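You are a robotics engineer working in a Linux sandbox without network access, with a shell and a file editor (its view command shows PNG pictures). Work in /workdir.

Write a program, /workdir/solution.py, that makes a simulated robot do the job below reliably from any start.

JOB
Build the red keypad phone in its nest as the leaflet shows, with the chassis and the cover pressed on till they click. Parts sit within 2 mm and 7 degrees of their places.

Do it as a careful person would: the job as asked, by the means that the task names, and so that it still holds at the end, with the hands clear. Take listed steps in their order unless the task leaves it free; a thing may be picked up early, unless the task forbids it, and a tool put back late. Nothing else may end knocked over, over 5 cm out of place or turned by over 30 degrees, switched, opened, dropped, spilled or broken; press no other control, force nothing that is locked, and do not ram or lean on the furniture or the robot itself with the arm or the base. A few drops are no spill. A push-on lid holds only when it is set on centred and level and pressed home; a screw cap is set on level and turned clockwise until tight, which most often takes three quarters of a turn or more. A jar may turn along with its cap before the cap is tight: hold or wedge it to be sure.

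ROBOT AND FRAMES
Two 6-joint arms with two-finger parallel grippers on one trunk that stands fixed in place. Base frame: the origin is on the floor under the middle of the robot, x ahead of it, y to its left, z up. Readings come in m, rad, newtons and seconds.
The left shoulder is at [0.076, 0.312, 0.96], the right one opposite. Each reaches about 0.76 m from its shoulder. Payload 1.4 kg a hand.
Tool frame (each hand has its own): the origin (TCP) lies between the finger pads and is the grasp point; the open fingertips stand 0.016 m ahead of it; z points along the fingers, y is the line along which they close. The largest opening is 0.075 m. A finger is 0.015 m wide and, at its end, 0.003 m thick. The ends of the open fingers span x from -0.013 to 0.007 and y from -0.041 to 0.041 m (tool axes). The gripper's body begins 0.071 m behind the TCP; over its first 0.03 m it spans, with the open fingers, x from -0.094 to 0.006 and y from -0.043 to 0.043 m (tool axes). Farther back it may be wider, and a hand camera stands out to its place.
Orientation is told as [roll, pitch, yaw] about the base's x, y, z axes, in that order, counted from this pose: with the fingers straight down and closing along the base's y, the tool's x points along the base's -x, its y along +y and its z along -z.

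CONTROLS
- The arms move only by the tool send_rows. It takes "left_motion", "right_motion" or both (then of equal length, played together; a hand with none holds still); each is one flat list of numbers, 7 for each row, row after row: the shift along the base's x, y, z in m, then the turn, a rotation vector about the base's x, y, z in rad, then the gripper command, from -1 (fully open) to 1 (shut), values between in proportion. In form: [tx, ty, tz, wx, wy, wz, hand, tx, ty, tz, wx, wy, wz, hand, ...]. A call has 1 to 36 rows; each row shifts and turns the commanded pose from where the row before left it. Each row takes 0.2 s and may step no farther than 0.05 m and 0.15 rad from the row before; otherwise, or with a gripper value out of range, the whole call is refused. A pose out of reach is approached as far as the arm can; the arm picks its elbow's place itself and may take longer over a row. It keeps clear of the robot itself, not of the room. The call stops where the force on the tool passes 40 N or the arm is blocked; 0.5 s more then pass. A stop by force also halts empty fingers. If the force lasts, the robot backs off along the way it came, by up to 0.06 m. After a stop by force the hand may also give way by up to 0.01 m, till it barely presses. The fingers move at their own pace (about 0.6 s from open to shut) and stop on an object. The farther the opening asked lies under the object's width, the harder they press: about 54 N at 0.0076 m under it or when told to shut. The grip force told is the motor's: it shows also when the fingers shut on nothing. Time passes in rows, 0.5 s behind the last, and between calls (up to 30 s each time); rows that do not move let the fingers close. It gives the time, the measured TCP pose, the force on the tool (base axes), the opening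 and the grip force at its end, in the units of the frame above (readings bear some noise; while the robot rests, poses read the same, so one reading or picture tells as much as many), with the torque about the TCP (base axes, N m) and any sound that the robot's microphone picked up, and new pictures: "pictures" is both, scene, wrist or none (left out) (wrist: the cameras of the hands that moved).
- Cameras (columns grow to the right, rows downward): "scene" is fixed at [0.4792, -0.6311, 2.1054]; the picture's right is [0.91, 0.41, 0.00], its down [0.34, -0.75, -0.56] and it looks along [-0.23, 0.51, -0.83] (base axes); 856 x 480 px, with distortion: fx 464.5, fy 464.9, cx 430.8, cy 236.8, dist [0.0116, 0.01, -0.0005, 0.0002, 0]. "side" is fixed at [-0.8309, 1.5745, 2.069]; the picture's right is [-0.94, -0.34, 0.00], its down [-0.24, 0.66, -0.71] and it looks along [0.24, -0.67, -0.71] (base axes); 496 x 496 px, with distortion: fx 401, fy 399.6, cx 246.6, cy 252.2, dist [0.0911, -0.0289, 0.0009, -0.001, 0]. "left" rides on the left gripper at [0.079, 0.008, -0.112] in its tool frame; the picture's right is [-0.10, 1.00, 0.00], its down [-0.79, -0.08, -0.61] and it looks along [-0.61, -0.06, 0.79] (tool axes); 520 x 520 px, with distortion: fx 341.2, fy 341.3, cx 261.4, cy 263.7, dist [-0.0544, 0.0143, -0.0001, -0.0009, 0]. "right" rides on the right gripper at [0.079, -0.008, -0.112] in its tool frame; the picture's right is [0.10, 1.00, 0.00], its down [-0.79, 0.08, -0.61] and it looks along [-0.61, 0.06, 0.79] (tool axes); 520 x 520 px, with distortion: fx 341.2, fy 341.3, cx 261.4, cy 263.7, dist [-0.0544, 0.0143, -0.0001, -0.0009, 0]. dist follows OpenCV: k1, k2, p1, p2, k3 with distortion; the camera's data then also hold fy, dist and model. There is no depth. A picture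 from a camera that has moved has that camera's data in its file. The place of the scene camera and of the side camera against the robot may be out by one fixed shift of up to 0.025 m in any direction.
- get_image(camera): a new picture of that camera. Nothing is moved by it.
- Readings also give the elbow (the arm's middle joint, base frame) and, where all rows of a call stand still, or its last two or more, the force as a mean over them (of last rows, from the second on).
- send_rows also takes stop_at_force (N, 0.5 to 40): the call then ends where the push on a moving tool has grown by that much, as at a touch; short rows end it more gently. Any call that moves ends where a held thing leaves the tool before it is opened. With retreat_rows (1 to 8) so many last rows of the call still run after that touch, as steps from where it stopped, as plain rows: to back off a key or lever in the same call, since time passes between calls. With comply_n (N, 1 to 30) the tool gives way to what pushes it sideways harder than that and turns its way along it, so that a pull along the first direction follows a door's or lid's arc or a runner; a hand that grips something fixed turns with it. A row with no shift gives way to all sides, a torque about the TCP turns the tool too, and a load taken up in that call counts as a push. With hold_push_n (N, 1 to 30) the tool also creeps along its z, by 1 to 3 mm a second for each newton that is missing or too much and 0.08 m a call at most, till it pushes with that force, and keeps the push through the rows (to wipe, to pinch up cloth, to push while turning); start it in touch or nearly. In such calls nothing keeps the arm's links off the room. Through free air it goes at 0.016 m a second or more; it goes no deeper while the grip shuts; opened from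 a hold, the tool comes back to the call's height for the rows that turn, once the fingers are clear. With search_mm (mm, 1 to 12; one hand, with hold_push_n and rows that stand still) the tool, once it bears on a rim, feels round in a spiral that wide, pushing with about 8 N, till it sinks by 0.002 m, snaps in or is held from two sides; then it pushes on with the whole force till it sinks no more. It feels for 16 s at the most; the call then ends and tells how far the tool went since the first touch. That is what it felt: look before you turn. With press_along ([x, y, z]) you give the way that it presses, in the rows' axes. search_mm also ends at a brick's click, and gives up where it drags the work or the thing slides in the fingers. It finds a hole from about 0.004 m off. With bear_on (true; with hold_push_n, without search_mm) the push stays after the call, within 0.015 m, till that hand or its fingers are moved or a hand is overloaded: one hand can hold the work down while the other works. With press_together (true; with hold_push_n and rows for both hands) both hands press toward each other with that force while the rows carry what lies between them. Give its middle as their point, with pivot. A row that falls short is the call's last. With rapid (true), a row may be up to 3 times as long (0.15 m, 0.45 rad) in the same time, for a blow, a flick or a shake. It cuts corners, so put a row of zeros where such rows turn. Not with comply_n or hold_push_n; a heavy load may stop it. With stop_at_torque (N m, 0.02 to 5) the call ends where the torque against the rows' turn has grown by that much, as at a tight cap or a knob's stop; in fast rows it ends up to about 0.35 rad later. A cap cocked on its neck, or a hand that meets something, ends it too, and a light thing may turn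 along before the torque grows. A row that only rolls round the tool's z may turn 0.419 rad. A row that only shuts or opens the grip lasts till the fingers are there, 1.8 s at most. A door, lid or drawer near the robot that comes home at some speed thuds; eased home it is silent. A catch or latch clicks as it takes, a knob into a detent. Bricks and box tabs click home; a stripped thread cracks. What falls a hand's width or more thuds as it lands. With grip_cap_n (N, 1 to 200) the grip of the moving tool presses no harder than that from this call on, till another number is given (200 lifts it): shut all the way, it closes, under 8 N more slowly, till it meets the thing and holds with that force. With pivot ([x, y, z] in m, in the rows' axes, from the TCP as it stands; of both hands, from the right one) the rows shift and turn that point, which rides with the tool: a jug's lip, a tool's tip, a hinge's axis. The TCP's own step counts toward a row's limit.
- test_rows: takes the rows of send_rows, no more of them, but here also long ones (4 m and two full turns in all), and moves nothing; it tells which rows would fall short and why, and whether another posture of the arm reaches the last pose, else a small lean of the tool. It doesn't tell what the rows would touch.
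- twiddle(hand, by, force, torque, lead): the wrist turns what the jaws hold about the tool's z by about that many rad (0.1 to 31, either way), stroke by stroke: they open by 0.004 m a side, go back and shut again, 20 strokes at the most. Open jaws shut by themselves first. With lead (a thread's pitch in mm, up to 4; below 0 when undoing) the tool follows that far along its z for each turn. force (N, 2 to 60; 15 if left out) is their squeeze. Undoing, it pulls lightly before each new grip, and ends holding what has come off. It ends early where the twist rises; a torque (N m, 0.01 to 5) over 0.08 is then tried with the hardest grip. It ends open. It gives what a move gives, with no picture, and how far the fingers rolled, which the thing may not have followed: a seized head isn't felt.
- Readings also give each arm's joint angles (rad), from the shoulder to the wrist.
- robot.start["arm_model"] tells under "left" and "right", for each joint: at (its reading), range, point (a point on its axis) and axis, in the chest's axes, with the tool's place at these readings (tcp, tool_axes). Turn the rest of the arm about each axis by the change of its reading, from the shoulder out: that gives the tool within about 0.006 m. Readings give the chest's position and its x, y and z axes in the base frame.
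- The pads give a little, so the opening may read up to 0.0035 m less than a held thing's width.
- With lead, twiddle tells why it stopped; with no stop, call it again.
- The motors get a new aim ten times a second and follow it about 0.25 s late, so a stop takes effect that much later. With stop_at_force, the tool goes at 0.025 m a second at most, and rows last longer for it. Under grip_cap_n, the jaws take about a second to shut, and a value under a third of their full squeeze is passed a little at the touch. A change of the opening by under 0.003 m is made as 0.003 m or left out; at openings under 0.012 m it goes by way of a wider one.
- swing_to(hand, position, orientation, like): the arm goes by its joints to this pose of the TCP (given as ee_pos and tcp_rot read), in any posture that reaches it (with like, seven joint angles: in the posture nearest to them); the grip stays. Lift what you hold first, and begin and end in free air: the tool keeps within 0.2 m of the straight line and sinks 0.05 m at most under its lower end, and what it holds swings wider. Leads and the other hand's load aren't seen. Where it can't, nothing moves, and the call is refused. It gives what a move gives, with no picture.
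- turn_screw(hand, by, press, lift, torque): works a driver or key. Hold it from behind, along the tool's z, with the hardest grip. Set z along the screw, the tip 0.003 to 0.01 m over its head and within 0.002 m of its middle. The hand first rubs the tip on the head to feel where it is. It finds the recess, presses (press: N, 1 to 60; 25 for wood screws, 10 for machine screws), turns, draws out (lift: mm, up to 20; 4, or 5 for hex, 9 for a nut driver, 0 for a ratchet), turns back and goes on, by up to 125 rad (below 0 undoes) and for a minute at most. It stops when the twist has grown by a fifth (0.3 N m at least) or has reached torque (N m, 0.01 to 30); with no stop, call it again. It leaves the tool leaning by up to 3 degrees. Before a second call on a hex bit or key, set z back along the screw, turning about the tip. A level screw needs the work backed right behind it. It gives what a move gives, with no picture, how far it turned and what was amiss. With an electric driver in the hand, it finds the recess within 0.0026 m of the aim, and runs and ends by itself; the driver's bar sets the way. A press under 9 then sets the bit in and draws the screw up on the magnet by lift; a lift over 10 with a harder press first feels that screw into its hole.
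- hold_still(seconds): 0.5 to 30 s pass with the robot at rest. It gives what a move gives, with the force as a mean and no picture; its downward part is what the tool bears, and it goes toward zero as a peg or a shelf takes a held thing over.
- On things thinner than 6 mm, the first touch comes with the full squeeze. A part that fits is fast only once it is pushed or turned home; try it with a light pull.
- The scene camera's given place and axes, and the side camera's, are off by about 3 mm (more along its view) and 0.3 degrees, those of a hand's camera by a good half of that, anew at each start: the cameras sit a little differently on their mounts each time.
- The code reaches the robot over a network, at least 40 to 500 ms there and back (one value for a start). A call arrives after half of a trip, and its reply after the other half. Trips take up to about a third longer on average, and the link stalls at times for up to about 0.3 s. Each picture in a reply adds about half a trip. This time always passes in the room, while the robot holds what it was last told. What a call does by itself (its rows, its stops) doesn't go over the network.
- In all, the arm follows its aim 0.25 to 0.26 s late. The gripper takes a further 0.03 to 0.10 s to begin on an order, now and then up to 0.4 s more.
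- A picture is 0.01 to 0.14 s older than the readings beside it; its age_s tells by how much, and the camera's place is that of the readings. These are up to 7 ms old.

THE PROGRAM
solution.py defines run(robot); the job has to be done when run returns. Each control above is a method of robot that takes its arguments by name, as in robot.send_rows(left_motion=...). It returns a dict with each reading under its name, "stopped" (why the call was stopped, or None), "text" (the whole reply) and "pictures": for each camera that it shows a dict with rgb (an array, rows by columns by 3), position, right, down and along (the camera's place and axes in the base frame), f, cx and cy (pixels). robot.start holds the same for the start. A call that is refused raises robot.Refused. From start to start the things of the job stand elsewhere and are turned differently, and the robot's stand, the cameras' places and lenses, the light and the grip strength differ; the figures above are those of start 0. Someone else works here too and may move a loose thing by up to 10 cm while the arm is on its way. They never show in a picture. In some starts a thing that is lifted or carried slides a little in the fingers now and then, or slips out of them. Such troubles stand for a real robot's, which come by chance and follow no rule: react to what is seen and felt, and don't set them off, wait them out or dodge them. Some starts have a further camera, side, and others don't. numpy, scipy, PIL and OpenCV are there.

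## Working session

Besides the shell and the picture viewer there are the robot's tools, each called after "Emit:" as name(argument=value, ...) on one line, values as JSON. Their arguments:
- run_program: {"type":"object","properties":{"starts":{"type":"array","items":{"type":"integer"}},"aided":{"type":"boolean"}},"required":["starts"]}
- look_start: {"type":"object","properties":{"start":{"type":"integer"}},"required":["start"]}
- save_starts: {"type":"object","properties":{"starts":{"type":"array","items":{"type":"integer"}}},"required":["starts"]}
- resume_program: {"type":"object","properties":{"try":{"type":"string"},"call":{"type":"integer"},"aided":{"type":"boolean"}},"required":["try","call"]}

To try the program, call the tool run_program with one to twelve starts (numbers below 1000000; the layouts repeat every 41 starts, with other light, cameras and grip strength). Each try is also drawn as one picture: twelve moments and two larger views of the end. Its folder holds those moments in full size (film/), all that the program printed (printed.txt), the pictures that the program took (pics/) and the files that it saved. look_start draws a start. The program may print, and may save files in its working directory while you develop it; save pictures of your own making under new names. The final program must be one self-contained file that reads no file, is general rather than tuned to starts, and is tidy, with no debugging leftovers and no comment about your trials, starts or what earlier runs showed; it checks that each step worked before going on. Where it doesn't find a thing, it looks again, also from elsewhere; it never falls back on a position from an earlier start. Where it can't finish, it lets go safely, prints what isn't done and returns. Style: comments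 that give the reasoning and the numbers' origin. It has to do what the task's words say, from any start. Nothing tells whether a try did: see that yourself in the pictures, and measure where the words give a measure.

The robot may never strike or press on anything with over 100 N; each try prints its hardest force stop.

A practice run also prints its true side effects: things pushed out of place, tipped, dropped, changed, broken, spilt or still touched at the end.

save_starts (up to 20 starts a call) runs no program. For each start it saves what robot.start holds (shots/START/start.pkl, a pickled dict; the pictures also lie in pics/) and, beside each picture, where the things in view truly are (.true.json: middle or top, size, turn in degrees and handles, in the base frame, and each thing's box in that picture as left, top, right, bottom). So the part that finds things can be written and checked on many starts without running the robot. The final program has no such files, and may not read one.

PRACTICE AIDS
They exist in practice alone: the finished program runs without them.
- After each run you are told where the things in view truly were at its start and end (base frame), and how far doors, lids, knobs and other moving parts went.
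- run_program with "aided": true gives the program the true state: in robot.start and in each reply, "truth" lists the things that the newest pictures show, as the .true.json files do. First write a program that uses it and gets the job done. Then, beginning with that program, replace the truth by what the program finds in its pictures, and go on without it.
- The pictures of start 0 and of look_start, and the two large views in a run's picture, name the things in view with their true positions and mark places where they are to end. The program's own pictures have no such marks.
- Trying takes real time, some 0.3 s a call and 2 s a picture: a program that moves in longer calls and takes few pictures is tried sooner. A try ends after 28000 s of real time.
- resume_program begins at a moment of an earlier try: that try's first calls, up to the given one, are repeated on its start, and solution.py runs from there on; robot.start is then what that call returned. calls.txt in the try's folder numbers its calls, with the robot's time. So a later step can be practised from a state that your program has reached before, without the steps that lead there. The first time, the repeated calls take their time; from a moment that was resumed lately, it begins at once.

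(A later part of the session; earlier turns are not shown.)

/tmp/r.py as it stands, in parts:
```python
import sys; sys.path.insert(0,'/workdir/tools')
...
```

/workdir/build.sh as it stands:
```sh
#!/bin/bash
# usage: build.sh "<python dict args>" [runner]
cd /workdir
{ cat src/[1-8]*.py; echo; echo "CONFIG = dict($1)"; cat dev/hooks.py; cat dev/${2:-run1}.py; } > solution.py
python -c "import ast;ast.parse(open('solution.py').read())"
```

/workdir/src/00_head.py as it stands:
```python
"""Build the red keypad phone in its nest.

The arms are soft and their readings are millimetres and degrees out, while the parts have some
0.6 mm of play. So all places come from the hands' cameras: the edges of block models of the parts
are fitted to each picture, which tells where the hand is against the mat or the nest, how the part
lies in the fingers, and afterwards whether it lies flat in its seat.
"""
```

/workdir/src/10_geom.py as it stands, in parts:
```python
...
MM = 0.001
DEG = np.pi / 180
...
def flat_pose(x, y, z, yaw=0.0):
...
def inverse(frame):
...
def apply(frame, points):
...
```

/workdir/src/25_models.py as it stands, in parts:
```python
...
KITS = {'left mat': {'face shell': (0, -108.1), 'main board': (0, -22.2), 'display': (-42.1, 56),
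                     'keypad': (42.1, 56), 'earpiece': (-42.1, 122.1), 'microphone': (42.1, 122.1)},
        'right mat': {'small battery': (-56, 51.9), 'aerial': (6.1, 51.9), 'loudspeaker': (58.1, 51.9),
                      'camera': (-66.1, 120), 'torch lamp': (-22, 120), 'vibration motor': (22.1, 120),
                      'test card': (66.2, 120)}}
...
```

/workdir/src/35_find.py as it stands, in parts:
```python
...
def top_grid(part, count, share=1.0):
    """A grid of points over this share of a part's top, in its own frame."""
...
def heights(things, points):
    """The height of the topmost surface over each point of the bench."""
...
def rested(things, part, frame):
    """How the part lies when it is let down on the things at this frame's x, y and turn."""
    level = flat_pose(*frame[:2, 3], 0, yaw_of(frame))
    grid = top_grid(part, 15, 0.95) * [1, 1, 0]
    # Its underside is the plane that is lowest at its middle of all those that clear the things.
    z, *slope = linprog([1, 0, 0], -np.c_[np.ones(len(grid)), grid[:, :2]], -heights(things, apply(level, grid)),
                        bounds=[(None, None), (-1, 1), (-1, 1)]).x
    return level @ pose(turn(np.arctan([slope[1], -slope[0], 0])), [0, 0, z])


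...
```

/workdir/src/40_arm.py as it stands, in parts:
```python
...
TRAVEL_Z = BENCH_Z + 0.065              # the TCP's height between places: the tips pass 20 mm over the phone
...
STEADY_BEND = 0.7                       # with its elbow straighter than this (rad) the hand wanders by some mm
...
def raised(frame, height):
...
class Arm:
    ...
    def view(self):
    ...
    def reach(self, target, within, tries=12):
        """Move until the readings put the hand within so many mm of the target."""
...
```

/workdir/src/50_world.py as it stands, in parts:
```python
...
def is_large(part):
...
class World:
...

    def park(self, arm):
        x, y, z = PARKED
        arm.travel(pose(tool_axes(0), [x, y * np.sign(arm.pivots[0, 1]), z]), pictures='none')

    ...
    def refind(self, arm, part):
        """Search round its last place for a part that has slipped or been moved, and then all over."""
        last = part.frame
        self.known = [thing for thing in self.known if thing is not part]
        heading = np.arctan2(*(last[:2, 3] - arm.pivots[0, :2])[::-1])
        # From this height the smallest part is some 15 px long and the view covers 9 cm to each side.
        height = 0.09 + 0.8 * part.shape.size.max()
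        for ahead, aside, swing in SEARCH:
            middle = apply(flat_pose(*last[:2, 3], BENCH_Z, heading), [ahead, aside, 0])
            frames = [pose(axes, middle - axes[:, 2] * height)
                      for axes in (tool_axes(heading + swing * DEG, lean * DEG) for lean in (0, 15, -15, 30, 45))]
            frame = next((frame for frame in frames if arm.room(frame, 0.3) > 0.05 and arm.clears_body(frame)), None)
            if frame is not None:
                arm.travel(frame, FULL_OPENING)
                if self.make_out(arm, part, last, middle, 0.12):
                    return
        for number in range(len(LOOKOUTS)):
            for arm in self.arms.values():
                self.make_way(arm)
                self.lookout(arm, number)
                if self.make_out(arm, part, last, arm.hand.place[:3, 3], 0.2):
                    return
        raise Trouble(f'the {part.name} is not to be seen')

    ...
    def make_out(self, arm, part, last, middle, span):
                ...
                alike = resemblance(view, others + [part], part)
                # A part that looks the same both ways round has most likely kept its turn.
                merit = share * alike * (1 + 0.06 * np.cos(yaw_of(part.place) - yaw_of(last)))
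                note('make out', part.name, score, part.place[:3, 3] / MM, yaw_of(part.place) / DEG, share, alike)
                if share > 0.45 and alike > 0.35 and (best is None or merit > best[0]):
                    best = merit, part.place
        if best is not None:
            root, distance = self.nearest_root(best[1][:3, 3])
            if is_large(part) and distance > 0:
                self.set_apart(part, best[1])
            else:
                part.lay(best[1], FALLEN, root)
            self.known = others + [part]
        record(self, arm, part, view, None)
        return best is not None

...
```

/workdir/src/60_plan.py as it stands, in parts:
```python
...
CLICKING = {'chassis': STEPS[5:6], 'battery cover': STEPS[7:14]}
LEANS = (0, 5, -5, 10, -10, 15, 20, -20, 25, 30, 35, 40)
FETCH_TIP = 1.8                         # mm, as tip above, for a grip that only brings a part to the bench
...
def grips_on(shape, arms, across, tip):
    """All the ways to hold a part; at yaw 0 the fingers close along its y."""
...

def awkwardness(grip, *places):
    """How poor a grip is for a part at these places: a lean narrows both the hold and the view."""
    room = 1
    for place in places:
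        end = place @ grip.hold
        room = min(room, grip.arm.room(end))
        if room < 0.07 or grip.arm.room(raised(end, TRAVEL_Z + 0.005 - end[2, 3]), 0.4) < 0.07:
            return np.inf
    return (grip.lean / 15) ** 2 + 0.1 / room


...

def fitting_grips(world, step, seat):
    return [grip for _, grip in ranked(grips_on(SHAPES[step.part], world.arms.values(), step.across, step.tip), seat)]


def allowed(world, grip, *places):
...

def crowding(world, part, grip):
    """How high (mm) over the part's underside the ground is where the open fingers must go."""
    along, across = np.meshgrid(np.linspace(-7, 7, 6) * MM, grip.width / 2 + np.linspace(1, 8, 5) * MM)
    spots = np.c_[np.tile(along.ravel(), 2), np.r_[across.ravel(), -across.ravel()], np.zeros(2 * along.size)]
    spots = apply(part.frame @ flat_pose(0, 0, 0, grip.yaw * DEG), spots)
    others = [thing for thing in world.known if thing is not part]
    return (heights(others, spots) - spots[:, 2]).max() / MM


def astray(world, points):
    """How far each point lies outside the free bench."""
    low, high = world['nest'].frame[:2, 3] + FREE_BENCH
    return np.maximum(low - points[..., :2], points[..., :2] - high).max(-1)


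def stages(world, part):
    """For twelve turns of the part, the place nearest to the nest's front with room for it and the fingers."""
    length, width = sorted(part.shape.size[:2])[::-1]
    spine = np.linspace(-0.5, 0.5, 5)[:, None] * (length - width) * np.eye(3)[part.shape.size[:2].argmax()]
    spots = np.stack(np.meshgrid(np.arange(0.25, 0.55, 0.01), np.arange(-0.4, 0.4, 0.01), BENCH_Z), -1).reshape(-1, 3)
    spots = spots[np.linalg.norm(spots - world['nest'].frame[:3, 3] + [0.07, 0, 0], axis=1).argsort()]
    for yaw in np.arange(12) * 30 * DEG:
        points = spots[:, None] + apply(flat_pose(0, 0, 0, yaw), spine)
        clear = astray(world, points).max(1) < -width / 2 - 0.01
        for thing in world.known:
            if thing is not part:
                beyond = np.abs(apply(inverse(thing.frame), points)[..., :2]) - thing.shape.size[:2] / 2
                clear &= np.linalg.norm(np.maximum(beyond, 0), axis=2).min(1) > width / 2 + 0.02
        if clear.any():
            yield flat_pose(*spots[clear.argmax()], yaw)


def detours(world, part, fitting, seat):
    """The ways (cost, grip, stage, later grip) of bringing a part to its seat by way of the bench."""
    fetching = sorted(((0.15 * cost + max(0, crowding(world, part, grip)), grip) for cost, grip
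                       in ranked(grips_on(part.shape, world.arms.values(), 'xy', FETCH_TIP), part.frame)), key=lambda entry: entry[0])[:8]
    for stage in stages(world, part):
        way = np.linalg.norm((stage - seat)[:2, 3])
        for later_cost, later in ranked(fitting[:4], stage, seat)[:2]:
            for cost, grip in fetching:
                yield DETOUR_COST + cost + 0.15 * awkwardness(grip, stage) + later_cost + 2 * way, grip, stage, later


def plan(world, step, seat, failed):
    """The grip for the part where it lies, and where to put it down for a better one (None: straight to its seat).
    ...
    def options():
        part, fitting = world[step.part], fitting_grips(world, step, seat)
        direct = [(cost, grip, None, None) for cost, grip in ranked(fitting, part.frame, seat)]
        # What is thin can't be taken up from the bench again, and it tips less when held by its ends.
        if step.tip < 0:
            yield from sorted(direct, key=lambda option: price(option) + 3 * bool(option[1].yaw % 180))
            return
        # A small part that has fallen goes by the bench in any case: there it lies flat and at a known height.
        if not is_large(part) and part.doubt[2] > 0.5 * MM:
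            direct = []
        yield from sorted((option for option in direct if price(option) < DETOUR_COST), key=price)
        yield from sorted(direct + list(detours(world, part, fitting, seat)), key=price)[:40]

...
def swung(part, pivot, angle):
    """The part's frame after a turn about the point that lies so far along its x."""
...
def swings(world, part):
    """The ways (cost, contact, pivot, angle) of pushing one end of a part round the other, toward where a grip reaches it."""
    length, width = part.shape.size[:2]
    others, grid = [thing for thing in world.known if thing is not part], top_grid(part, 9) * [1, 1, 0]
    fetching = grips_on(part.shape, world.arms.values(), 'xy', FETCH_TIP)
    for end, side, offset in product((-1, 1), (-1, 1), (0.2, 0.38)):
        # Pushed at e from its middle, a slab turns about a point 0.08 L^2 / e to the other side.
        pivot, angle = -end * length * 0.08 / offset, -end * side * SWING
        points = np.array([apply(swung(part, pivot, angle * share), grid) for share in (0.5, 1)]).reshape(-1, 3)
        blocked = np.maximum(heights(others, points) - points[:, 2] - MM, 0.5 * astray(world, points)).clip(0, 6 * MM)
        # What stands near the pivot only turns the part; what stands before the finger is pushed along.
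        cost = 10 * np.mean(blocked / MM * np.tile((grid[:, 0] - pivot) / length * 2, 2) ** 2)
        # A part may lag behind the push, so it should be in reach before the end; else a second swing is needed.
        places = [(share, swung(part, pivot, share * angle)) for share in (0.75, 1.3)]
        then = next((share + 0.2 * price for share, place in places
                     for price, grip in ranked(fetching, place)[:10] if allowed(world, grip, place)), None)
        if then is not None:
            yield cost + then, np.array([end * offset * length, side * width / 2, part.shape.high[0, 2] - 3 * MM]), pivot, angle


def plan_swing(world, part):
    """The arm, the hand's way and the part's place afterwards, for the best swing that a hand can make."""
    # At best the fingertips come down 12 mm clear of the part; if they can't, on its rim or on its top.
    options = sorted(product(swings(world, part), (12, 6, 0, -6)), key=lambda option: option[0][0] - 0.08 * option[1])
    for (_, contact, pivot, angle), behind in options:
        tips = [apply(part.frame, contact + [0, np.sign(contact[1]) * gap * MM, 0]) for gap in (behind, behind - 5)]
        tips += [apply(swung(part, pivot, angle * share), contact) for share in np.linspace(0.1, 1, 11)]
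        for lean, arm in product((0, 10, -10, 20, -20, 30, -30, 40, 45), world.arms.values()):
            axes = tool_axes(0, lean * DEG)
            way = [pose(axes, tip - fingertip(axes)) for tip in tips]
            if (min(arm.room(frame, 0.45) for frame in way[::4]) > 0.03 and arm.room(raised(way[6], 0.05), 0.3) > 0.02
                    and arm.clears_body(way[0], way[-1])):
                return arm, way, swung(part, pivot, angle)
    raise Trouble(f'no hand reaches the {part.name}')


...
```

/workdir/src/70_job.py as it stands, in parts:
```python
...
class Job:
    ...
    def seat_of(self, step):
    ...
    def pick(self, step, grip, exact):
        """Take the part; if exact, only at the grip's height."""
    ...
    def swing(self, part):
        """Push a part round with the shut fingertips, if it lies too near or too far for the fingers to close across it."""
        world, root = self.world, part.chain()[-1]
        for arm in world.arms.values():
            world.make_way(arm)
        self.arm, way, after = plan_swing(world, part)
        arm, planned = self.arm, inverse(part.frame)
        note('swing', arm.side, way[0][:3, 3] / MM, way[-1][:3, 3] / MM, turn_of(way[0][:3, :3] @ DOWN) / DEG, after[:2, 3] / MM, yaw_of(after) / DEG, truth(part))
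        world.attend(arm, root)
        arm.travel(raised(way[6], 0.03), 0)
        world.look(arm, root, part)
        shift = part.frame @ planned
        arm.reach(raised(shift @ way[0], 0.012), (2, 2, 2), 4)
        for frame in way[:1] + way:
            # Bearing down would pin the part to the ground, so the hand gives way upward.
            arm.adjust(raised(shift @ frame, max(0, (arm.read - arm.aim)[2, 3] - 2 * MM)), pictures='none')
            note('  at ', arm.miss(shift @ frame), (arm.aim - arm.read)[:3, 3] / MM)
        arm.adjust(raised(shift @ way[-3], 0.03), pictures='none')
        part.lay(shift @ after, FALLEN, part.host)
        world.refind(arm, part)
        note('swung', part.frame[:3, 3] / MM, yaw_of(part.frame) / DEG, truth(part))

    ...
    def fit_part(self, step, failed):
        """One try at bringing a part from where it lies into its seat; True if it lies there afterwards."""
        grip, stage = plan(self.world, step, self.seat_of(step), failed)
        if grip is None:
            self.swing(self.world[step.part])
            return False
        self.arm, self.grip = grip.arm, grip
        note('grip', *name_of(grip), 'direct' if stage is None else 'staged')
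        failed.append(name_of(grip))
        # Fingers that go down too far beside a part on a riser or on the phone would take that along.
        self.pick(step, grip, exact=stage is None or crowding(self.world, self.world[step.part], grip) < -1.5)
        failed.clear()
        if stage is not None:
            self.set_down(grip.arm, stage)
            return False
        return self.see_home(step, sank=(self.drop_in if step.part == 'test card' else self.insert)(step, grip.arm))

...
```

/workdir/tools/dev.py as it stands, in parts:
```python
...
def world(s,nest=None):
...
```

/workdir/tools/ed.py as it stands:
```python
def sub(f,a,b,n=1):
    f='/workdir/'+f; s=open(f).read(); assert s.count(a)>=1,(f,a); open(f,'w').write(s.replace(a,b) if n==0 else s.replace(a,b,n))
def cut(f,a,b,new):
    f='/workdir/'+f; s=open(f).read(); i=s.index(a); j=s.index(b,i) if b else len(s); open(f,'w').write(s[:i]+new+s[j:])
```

```bash
cd /workdir; PYTHONPATH=tools python - <<'EOF'
from ed import *
P='src/60_plan.py'
sub(P,"LEANS = (0, 5, -5, 10, -10, 15, 20, -20, 25, 30, 35, 40)","LEANS = (0, 5, -5, 10, -10, 15, 20, -20, 25, 30, 35, 40, 45)")
cut(P,"def awkwardness(","def fitting_grips",'''def awkwardness(grip, *places, bend=STEADY_BEND):
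    """How poor a grip is for a part at these places: a lean narrows both the hold and the view."""
    room = 1
    for place in places:
        end = place @ grip.hold
        room = min(room, grip.arm.room(end, bend))
        if room < 0.07 or grip.arm.room(raised(end, TRAVEL_Z + 0.005 - end[2, 3]), bend - 0.3) < 0.07:
            return np.inf
    return (grip.lean / 15) ** 2 + 0.1 / room


def ranked(grips, *places, bend=STEADY_BEND):
    """The grips that reach all the places, as (cost, grip), best first."""
    costs = [(awkwardness(grip, *places, bend=bend), grip) for grip in grips]
    return sorted((entry for entry in costs if entry[0] < np.inf), key=lambda entry: entry[0])


''')
cut(P,"def crowding(","def astray",'''def crowding(world, part, grip, place):
    """How high (mm) over the underside of a part at this place the ground is where the open fingers must go."""
    along, across = np.meshgrid(np.linspace(-7, 7, 6) * MM, grip.width / 2 + np.linspace(1, 8, 5) * MM)
    spots = np.c_[np.tile(along.ravel(), 2), np.r_[across.ravel(), -across.ravel()], np.zeros(2 * along.size)]
    spots = apply(place @ flat_pose(0, 0, 0, grip.yaw * DEG), spots)
    others = [thing for thing in world.known if thing is not part]
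    return (heights(others, spots) - spots[:, 2]).max() / MM


def hemmed_in(world, part, grip, place):
    """Whether a large part lies so close to something that less than 3 mm of its side is free."""
    return is_large(part) and crowding(world, part, grip, place) > max(part.shape.high[0, 2] / MM - 3, 1)


def fetching_grips(world, part, place):
    """The grips (cost, grip) that only have to lift the part from this place, best first."""
    # The fingers have more room beside a large part, so the arm may be less steady.
    grips = ranked(grips_on(part.shape, world.arms.values(), 'xy', FETCH_TIP), place, bend=0.4 if is_large(part) else STEADY_BEND)
    return sorted(((0.15 * cost + max(0, crowding(world, part, grip, place)), grip) for cost, grip in grips
                   if not hemmed_in(world, part, grip, place)), key=lambda entry: entry[0])[:10]


''')
cut(P,"    fetching = sorted(((0.15","    for stage in stages","    fetching = fetching_grips(world, part, part.frame)\n")
sub(P,"for cost, grip in ranked(fitting, part.frame, seat)]","for cost, grip in ranked(fitting, part.frame, seat)\n                  if not hemmed_in(world, part, grip, part.frame)]")
sub(P,"    fetching = grips_on(part.shape, world.arms.values(), 'xy', FETCH_TIP)\n","")
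sub(P,'''        then = next((share + 0.2 * price for share, place in places
                     for price, grip in ranked(fetching, place)[:10] if allowed(world, grip, place)), None)''','''        then = next((share + price for share, place in places
                     for price, grip in fetching_grips(world, part, place) if allowed(world, grip, place)), None)''')
sub(P,"cost = 10 * np.mean","cost = 10 * np.mean")
J='src/70_job.py'
sub(J,"        self.pick(step, grip, exact=stage is None or crowding(self.world, self.world[step.part], grip) < -1.5)","        self.pick(step, grip, exact=stage is None or crowding(self.world, part, grip, part.frame) < -1.5)")
sub(J,"        grip, stage = plan(self.world, step, self.seat_of(step), failed)\n        if grip is None:\n            self.swing(self.world[step.part])","        part, (grip, stage) = self.world[step.part], plan(self.world, step, self.seat_of(step), failed)\n        if grip is None:\n            self.swing(part)")
sub(J,'''        for frame in way[:1] + way:
''','''        for frame in way[:2]:
            arm.reach(shift @ frame, (2.5, 2.5, 1.5), 3)
        for frame in way[2:]:
''')
sub(J,"(arm.read - arm.aim)[2, 3] - 2 * MM)","(arm.read - arm.aim)[2, 3] - 3 * MM)")
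sub('src/50_world.py',"if is_large(part) and distance > 0:","if is_large(part) and (distance > 0 or root.name in KITS):")
EOF
sed -i "s/for s,n in ((3.*/for s,n in ((22,'chassis'),(32,'battery cover'),(33,'battery cover'),(34,'battery cover'),(37,'battery cover')):/" /tmp/r.py; python /tmp/r.py
```

```text
22 [ 189. -112.] 90 left [158.69 -64.88 761.47] [224.38 -67.24 761.47] [ 0. 30.  0.] -> [ 207.46 -119.65] 45 8s
     [(4.4, 47, -45), (4.6, 25, -45), (4.7, -47, 45), (7.4, -25, 45)]
32 [ 204. -317.] 99 right [ 172.24 -369.68  761.57] [ 242.76 -356.35  762.46] [ 0. 20.  0.] -> [ 221.04 -306.56] 144 5s
     [(1.9, -47, 45), (2.6, -25, 45), (3.7, 47, -45), (5.7, 25, -45)]
33 [ 693. -300.] -103 right [ 713.12 -354.69  760.87] [ 643.8  -336.26  760.87] [  0. -45.   0.] -> [ 676.73 -288.4 ] -148 6s
     [(8.6, 47, -45), (9.0, 25, -45), (14.7, -47, 45), (16.3, -25, 45), (36.1, -47, -45)]
34 [186. -63.] -84 left [158.45 -90.97 764.66] [224.21 -81.39 764.66] [ 0. 30.  0.] -> [219.35 -44.89] -39 6s
     [(1.3, 25, 45), (1.4, -47, -45), (1.7, 47, 45), (2.7, -25, -45)]
37 [ 588. -160.] 116 right [ 640.76 -185.25  762.22] [ 575.29 -214.56  762.22] [  0. -30.   0.] -> [ 568.06 -161.22] 71 4s
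     [(0.8, -47, -45), (1.1, 47, -45), (1.2, -47, 45), (2.6, 25, -45), (5.0, -25, 45), (10.2, 47, 45)]
```

```bash
cd /workdir; PYTHONPATH=tools python - <<'EOF'
from ed import *
P='src/60_plan.py'
sub(P,'''    others, grid = [thing for thing in world.known if thing is not part], top_grid(part, 9) * [1, 1, 0]
''','''    # The grid is widened by the room that the fingers need afterwards.
    others, grid = [thing for thing in world.known if thing is not part], top_grid(part, 9) * [1, 1.4, 0]
''')
sub(P,"then = next((share + price for","then = next((share + 0.3 * price for")
EOF
python /tmp/r.py; ./build.sh "most=2500" exp16
```

```text
22 [ 189. -112.] 90 left [158.69 -64.88 761.47] [224.38 -67.24 761.47] [ 0. 30.  0.] -> [ 207.46 -119.65] 45 6s
     [(2.6, 47, -45), (2.8, 25, -45), (4.5, -47, 45), (7.1, -25, 45)]
32 [ 204. -317.] 99 right [ 172.24 -369.68  761.57] [ 242.76 -356.35  762.46] [ 0. 20.  0.] -> [ 221.04 -306.56] 144 5s
     [(1.2, -47, 45), (1.9, -25, 45), (3.5, 47, -45), (5.7, 25, -45)]
33 [ 693. -300.] -103 right [ 713.12 -354.69  760.87] [ 643.8  -336.26  760.87] [  0. -45.   0.] -> [ 676.73 -288.4 ] -148 7s
     [(9.4, 47, -45), (11.6, 25, -45), (15.1, -47, 45), (18.9, -25, 45), (35.1, -47, -45)]
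34 [186. -63.] -84 left [158.45 -90.97 764.66] [224.21 -81.39 764.66] [ 0. 30.  0.] -> [219.35 -44.89] -39 6s
     [(1.3, 25, 45), (1.6, -47, -45), (1.7, -25, -45), (1.9, 47, 45)]
37 [ 588. -160.] 116 right [ 529.34 -134.75  762.22] [ 594.8  -105.44  762.22] [  0. -30.   0.] -> [ 607.94 -158.78] 71 4s
     [(0.9, 47, -45), (0.9, -47, -45), (1.2, -47, 45), (3.5, 25, -45), (5.7, -25, 45), (9.8, 47, 45)]
```

```bash
cd /workdir; PYTHONPATH=tools python - <<'EOF'
from ed import *
P='src/60_plan.py'
sub(P,'''for gap in (behind, behind - 5)]
        tips += [apply(swung(part, pivot, angle * share), contact) for share in np.linspace(0.1, 1, 11)]
''','''for gap in (behind + 7, behind, behind - 5)]
        tips = np.array(tips + [apply(swung(part, pivot, angle * share), contact) for share in np.linspace(0.1, 1, 11)])
        if (heights(world.besides(part), tips) > tips[:, 2]).any():
            continue
''')
sub(P,"for tip in tips]\n","for tip in tips[1:]]\n")
sub(P,"others, grid = [thing for thing in world.known if thing is not part], top_grid","grid = top_grid")
sub(P,"np.maximum(heights(others, points)","np.maximum(heights(world.besides(part), points)")
sub(P,'''    others = [thing for thing in world.known if thing is not part]
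    return (heights(others, spots)''','''    return (heights(world.besides(part), spots)''')
sub(P,'''        for thing in world.known:
            if thing is not part:
                beyond = np.abs(apply(inverse(thing.frame), points)[..., :2]) - thing.shape.size[:2] / 2
                clear &= np.linalg.norm(np.maximum(beyond, 0), axis=2).min(1) > width / 2 + 0.02
''','''        for thing in world.besides(part):
            beyond = np.abs(apply(inverse(thing.frame), points)[..., :2]) - thing.shape.size[:2] / 2
            clear &= np.linalg.norm(np.maximum(beyond, 0), axis=2).min(1) > width / 2 + 0.02
''')
sub('src/50_world.py',"    def park(self","    def besides(self, part):\n        return [thing for thing in self.known if thing is not part]\n\n    def park(self")
sub('src/50_world.py',"self.known = [thing for thing in self.known if thing is not part]","self.known = self.besides(part)")
EOF
python /tmp/r.py; ./build.sh "most=2500" exp16
```

```text
22 [ 189. -112.] 90 left [158.69 -64.88 761.47] [224.38 -67.24 761.47] [ 0. 30.  0.] -> [ 207.46 -119.65] 45 10s
     [(2.6, 47, -45), (2.8, 25, -45), (4.5, -47, 45), (7.1, -25, 45)]
32 [ 204. -317.] 99 right [ 172.24 -369.68  761.57] [ 242.76 -356.35  762.46] [ 0. 20.  0.] -> [ 221.04 -306.56] 144 6s
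     [(1.2, -47, 45), (1.9, -25, 45), (3.5, 47, -45), (5.7, 25, -45)]
33 [ 693. -300.] -103 right [ 713.12 -354.69  760.87] [ 643.8  -336.26  760.87] [  0. -45.   0.] -> [ 676.73 -288.4 ] -148 7s
     [(9.4, 47, -45), (11.6, 25, -45), (15.1, -47, 45), (18.9, -25, 45), (35.1, -47, -45)]
34 [186. -63.] -84 left [158.45 -90.97 764.66] [224.21 -81.39 764.66] [ 0. 30.  0.] -> [219.35 -44.89] -39 7s
     [(1.3, 25, 45), (1.6, -47, -45), (1.7, -25, -45), (1.9, 47, 45)]
37 [ 588. -160.] 116 right [ 640.76 -185.25  762.22] [ 575.29 -214.56  762.22] [  0. -30.   0.] -> [ 568.06 -161.22] 71 4s
     [(0.9, 47, -45), (0.9, -47, -45), (1.2, -47, 45), (3.5, 25, -45), (5.7, -25, 45), (9.8, 47, 45)]
```

Emit:
run_program(starts=[104,114,115,119], aided=true)

```text
start 104: the program ran to its end; ended at 385 s after 514 calls; force stops 0; side effects: none; picture: runs/047_start104/film.png
truly, at the start (base frame, m): face shell middle [0.236, 0.202, 0.755], turned -95.0 degrees; earpiece middle [0.469, 0.222, 0.752], turned -95.0 degrees; display middle [0.403, 0.228, 0.752], turned -95.0 degrees; keypad middle [0.395, 0.145, 0.752], turned -95.0 degrees; microphone middle [0.461, 0.139, 0.752], turned -95.0 degrees; main board middle [0.322, 0.194, 0.751], turned -95.0 degrees; camera middle [0.496, -0.159, 0.753], turned -88.0 degrees; torch lamp middle [0.498, -0.203, 0.753], turned -88.0 degrees; loudspeaker middle [0.434, -0.286, 0.753], turned -88.0 degrees; vibration motor middle [0.5, -0.247, 0.753], turned -88.0 degrees; small battery middle [0.429, -0.172, 0.753], turned -88.0 degrees; aerial middle [0.431, -0.234, 0.753], turned -88.0 degrees; test card middle [0.502, -0.291, 0.75], turned -88.0 degrees; chassis middle [0.189, -0.112, 0.746], turned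 90.0 degrees; battery cover middle [0.265, -0.274, 0.747], turned 17.0 degrees; blue parts mat middle [0.379, -0.231, 0.745], turned -88.0 degrees
truly, at the end (base frame, m): face shell middle [0.236, 0.202, 0.755], turned -95.0 degrees; earpiece middle [0.469, 0.222, 0.752], turned -95.0 degrees; display middle [0.403, 0.228, 0.752], turned -95.0 degrees; keypad middle [0.395, 0.145, 0.752], turned -95.0 degrees; main board middle [0.322, 0.194, 0.751], turned -95.0 degrees; camera middle [0.499, -0.161, 0.753], turned -88.0 degrees; loudspeaker middle [0.436, -0.287, 0.753], turned -88.0 degrees; small battery middle [0.432, -0.174, 0.753], turned -88.0 degrees; aerial middle [0.434, -0.236, 0.753], turned -88.0 degrees; test card middle [0.505, -0.293, 0.75], turned -88.0 degrees; chassis middle [0.26, -0.046, 0.746], turned 31.0 degrees; battery cover middle [0.268, -0.274, 0.747], turned 17.0 degrees; thumb nut middle [0.269, 0.394, 0.747], turned -90.0 degrees; stop sleeve middle [0.339, 0.404, 0.752], turned -90.0 degrees; thumb nut middle [0.269, 0.452, 0.747], turned -90.0 degrees; stop sleeve middle [0.339, 0.456, 0.752], turned -90.0 degrees
chassis swings 2 ('left', 0, 0)
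battery cover swings 0 ('right', 0, -5)

start 114: the program ran to its end; ended at 195 s after 169 calls; force stops 0; side effects: none; picture: runs/047_start114/film.png
truly, at the start (base frame, m): face shell middle [0.243, 0.22, 0.755], turned -102.0 degrees; earpiece middle [0.477, 0.212, 0.752], turned -102.0 degrees; display middle [0.412, 0.226, 0.752], turned -102.0 degrees; keypad middle [0.394, 0.144, 0.752], turned -102.0 degrees; microphone middle [0.459, 0.13, 0.752], turned -102.0 degrees; main board middle [0.327, 0.202, 0.751], turned -102.0 degrees; camera middle [0.486, -0.17, 0.753], turned -89.0 degrees; torch lamp middle [0.487, -0.214, 0.753], turned -89.0 degrees; loudspeaker middle [0.421, -0.295, 0.753], turned -89.0 degrees; vibration motor middle [0.488, -0.258, 0.753], turned -89.0 degrees; small battery middle [0.418, -0.181, 0.753], turned -89.0 degrees; aerial middle [0.42, -0.243, 0.753], turned -89.0 degrees; test card middle [0.489, -0.302, 0.75], turned -89.0 degrees; chassis middle [0.239, -0.12, 0.748], turned 166.0 degrees; battery cover middle [0.204, -0.317, 0.746], turned 99.0 degrees; blue parts mat middle [0.368, -0.238, 0.745], turned -89.0 degrees
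truly, at the end (base frame, m): face shell middle [0.243, 0.22, 0.755], turned -102.0 degrees; earpiece middle [0.477, 0.212, 0.752], turned -102.0 degrees; display middle [0.412, 0.226, 0.752], turned -102.0 degrees; keypad middle [0.394, 0.144, 0.752], turned -102.0 degrees; microphone middle [0.459, 0.13, 0.752], turned -102.0 degrees; main board middle [0.327, 0.202, 0.751], turned -102.0 degrees; camera middle [0.486, -0.169, 0.753], turned -89.0 degrees; loudspeaker middle [0.421, -0.295, 0.753], turned -89.0 degrees; small battery middle [0.419, -0.181, 0.753], turned -89.0 degrees; aerial middle [0.42, -0.243, 0.753], turned -89.0 degrees; test card middle [0.489, -0.301, 0.75], turned -89.0 degrees; chassis middle [0.239, -0.12, 0.748], turned 166.0 degrees; battery cover middle [0.24, -0.021, 0.744], turned 150.0 degrees; thumb nut middle [0.269, 0.394, 0.747], turned -90.0 degrees; thumb nut middle [0.269, 0.452, 0.747], turned -90.0 degrees; stop sleeve middle [0.339, 0.404, 0.752], turned -90.0 degrees
chassis swings 0 ('right', 180, 0)
battery cover swings 1 ('right', 180, 0)

start 115: the program ran to its end; ended at 160 s after 56 calls; force stops 0; side effects: none; picture: runs/047_start115/film.png
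truly, at the start (base frame, m): face shell middle [0.381, 0.254, 0.755], turned -98.0 degrees; earpiece middle [0.615, 0.263, 0.752], turned -98.0 degrees; display middle [0.55, 0.272, 0.752], turned -98.0 degrees; keypad middle [0.538, 0.189, 0.752], turned -98.0 degrees; main board middle [0.466, 0.242, 0.751], turned -98.0 degrees; camera middle [0.584, -0.142, 0.753], turned -90.0 degrees; torch lamp middle [0.584, -0.186, 0.753], turned -90.0 degrees; loudspeaker middle [0.516, -0.266, 0.753], turned -90.0 degrees; small battery middle [0.516, -0.152, 0.753], turned -90.0 degrees; aerial middle [0.516, -0.214, 0.753], turned -90.0 degrees; test card middle [0.584, -0.274, 0.75], turned -90.0 degrees; chassis middle [0.322, -0.283, 0.748], turned -117.0 degrees; battery cover middle [0.693, -0.3, 0.744], turned -103.0 degrees; thumb nut middle [0.369, 0.444, 0.747], turned -90.0 degrees; thumb nut middle [0.369, 0.502, 0.747], turned -90.0 degrees; thumb nut middle [0.369, 0.56, 0.747], turned -90.0 degrees
truly, at the end (base frame, m): face shell middle [0.381, 0.254, 0.755], turned -98.0 degrees; earpiece middle [0.615, 0.263, 0.752], turned -98.0 degrees; display middle [0.55, 0.272, 0.752], turned -98.0 degrees; keypad middle [0.538, 0.189, 0.752], turned -98.0 degrees; microphone middle [0.603, 0.179, 0.752], turned -98.0 degrees; main board middle [0.466, 0.242, 0.751], turned -98.0 degrees; camera middle [0.583, -0.142, 0.753], turned -90.0 degrees; loudspeaker middle [0.515, -0.266, 0.753], turned -90.0 degrees; small battery middle [0.515, -0.152, 0.753], turned -90.0 degrees; aerial middle [0.515, -0.214, 0.753], turned -90.0 degrees; test card middle [0.583, -0.274, 0.75], turned -90.0 degrees; chassis middle [0.321, -0.283, 0.748], turned -117.0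 degrees; battery cover middle [0.375, 0.014, 0.744], turned -120.0 degrees; thumb nut middle [0.369, 0.444, 0.747], turned -90.0 degrees; thumb nut middle [0.369, 0.502, 0.747], turned -90.0 degrees; stop sleeve middle [0.439, 0.454, 0.752], turned -90.0 degrees
chassis swings 0 ('right', 180, 20)
battery cover swings 1 ('right', 180, 40)

start 119: the program ran to its end; ended at 212 s after 87 calls; force stops 0; side effects: none; picture: runs/047_start119/film.png
truly, at the start (base frame, m): face shell middle [0.334, 0.16, 0.755], turned -89.0 degrees; display middle [0.497, 0.206, 0.752], turned -89.0 degrees; keypad middle [0.499, 0.122, 0.752], turned -89.0 degrees; main board middle [0.42, 0.162, 0.751], turned -89.0 degrees; camera middle [0.598, -0.275, 0.753], turned -85.0 degrees; torch lamp middle [0.602, -0.319, 0.753], turned -85.0 degrees; loudspeaker middle [0.541, -0.404, 0.753], turned -85.0 degrees; vibration motor middle [0.605, -0.363, 0.753], turned -85.0 degrees; small battery middle [0.531, -0.291, 0.753], turned -85.0 degrees; aerial middle [0.536, -0.353, 0.753], turned -85.0 degrees; test card middle [0.609, -0.406, 0.75], turned -85.0 degrees; chassis middle [0.396, -0.298, 0.749], turned -38.0 degrees; battery cover middle [0.588, -0.16, 0.744], turned 116.0 degrees; thumb nut middle [0.369, 0.402, 0.747], turned -90.0 degrees; thumb nut middle [0.369, 0.46, 0.747], turned -90.0 degrees; thumb nut middle [0.369, 0.344, 0.747], turned -90.0 degrees
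truly, at the end (base frame, m): face shell middle [0.334, 0.16, 0.755], turned -89.0 degrees; earpiece middle [0.563, 0.208, 0.752], turned -89.0 degrees; display middle [0.497, 0.206, 0.752], turned -89.0 degrees; keypad middle [0.499, 0.122, 0.752], turned -89.0 degrees; main board middle [0.42, 0.162, 0.751], turned -89.0 degrees; camera middle [0.598, -0.275, 0.753], turned -85.0 degrees; torch lamp middle [0.602, -0.319, 0.753], turned -85.0 degrees; loudspeaker middle [0.541, -0.404, 0.753], turned -85.0 degrees; vibration motor middle [0.605, -0.363, 0.753], turned -85.0 degrees; small battery middle [0.531, -0.291, 0.753], turned -85.0 degrees; aerial middle [0.536, -0.353, 0.753], turned -85.0 degrees; test card middle [0.609, -0.406, 0.75], turned -85.0 degrees; chassis middle [0.396, -0.298, 0.749], turned -38.0 degrees; battery cover middle [0.365, -0.098, 0.744], turned -60.0 degrees; thumb nut middle [0.369, 0.402, 0.747], turned -90.0 degrees; thumb nut middle [0.369, 0.344, 0.747], turned -90.0 degrees
chassis swings 0 ('right', 0, -5)
battery cover swings 2 ('right', 180, -5)
```

```bash
cd /workdir && wc -l src/*.py dev/*.py | tail -40 && cat build.sh final.sh && ls runs | tail -5
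```

```text
     7 src/00_head.py
    64 src/10_geom.py
    87 src/20_shapes.py
    51 src/25_models.py
   327 src/30_vision.py
   151 src/35_find.py
   300 src/40_arm.py
   262 src/50_world.py
   210 src/60_plan.py
   429 src/70_job.py
    16 src/90_run.py
    47 dev/exp1.py
    21 dev/exp10.py
    11 dev/exp11.py
    16 dev/exp12.py
    25 dev/exp13.py
    36 dev/exp14.py
    22 dev/exp15.py
    26 dev/exp16.py
    18 dev/exp2.py
    18 dev/exp3.py
    14 dev/exp4.py
    27 dev/exp5.py
    15 dev/exp6.py
    31 dev/exp7.py
    33 dev/exp8.py
    19 dev/exp9.py
    63 dev/hooks.py
    13 dev/photo.py
    21 dev/photo2.py
    12 dev/run1.py
  2392 total
#!/bin/bash
# usage: build.sh "<python dict args>" [runner]
cd /workdir
{ cat src/[1-8]*.py; echo; echo "CONFIG = dict($1)"; cat dev/hooks.py; cat dev/${2:-run1}.py; } > solution.py
python -c "import ast;ast.parse(open('solution.py').read())"
#!/bin/bash
# builds the final solution.py: sources without the logging lines
cd /workdir
cat src/00_head.py src/[1-9]*.py | grep -v -E '^\s*(note|record)\(' > solution.py
python -c "import ast;ast.parse(open('solution.py').read())" && ! grep -n -E '\b(truth|CONFIG|record)\b|[^._]note\(' solution.py | grep -v 'def note'
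046_start78
047_start104
047_start114
047_start115
047_start119
```

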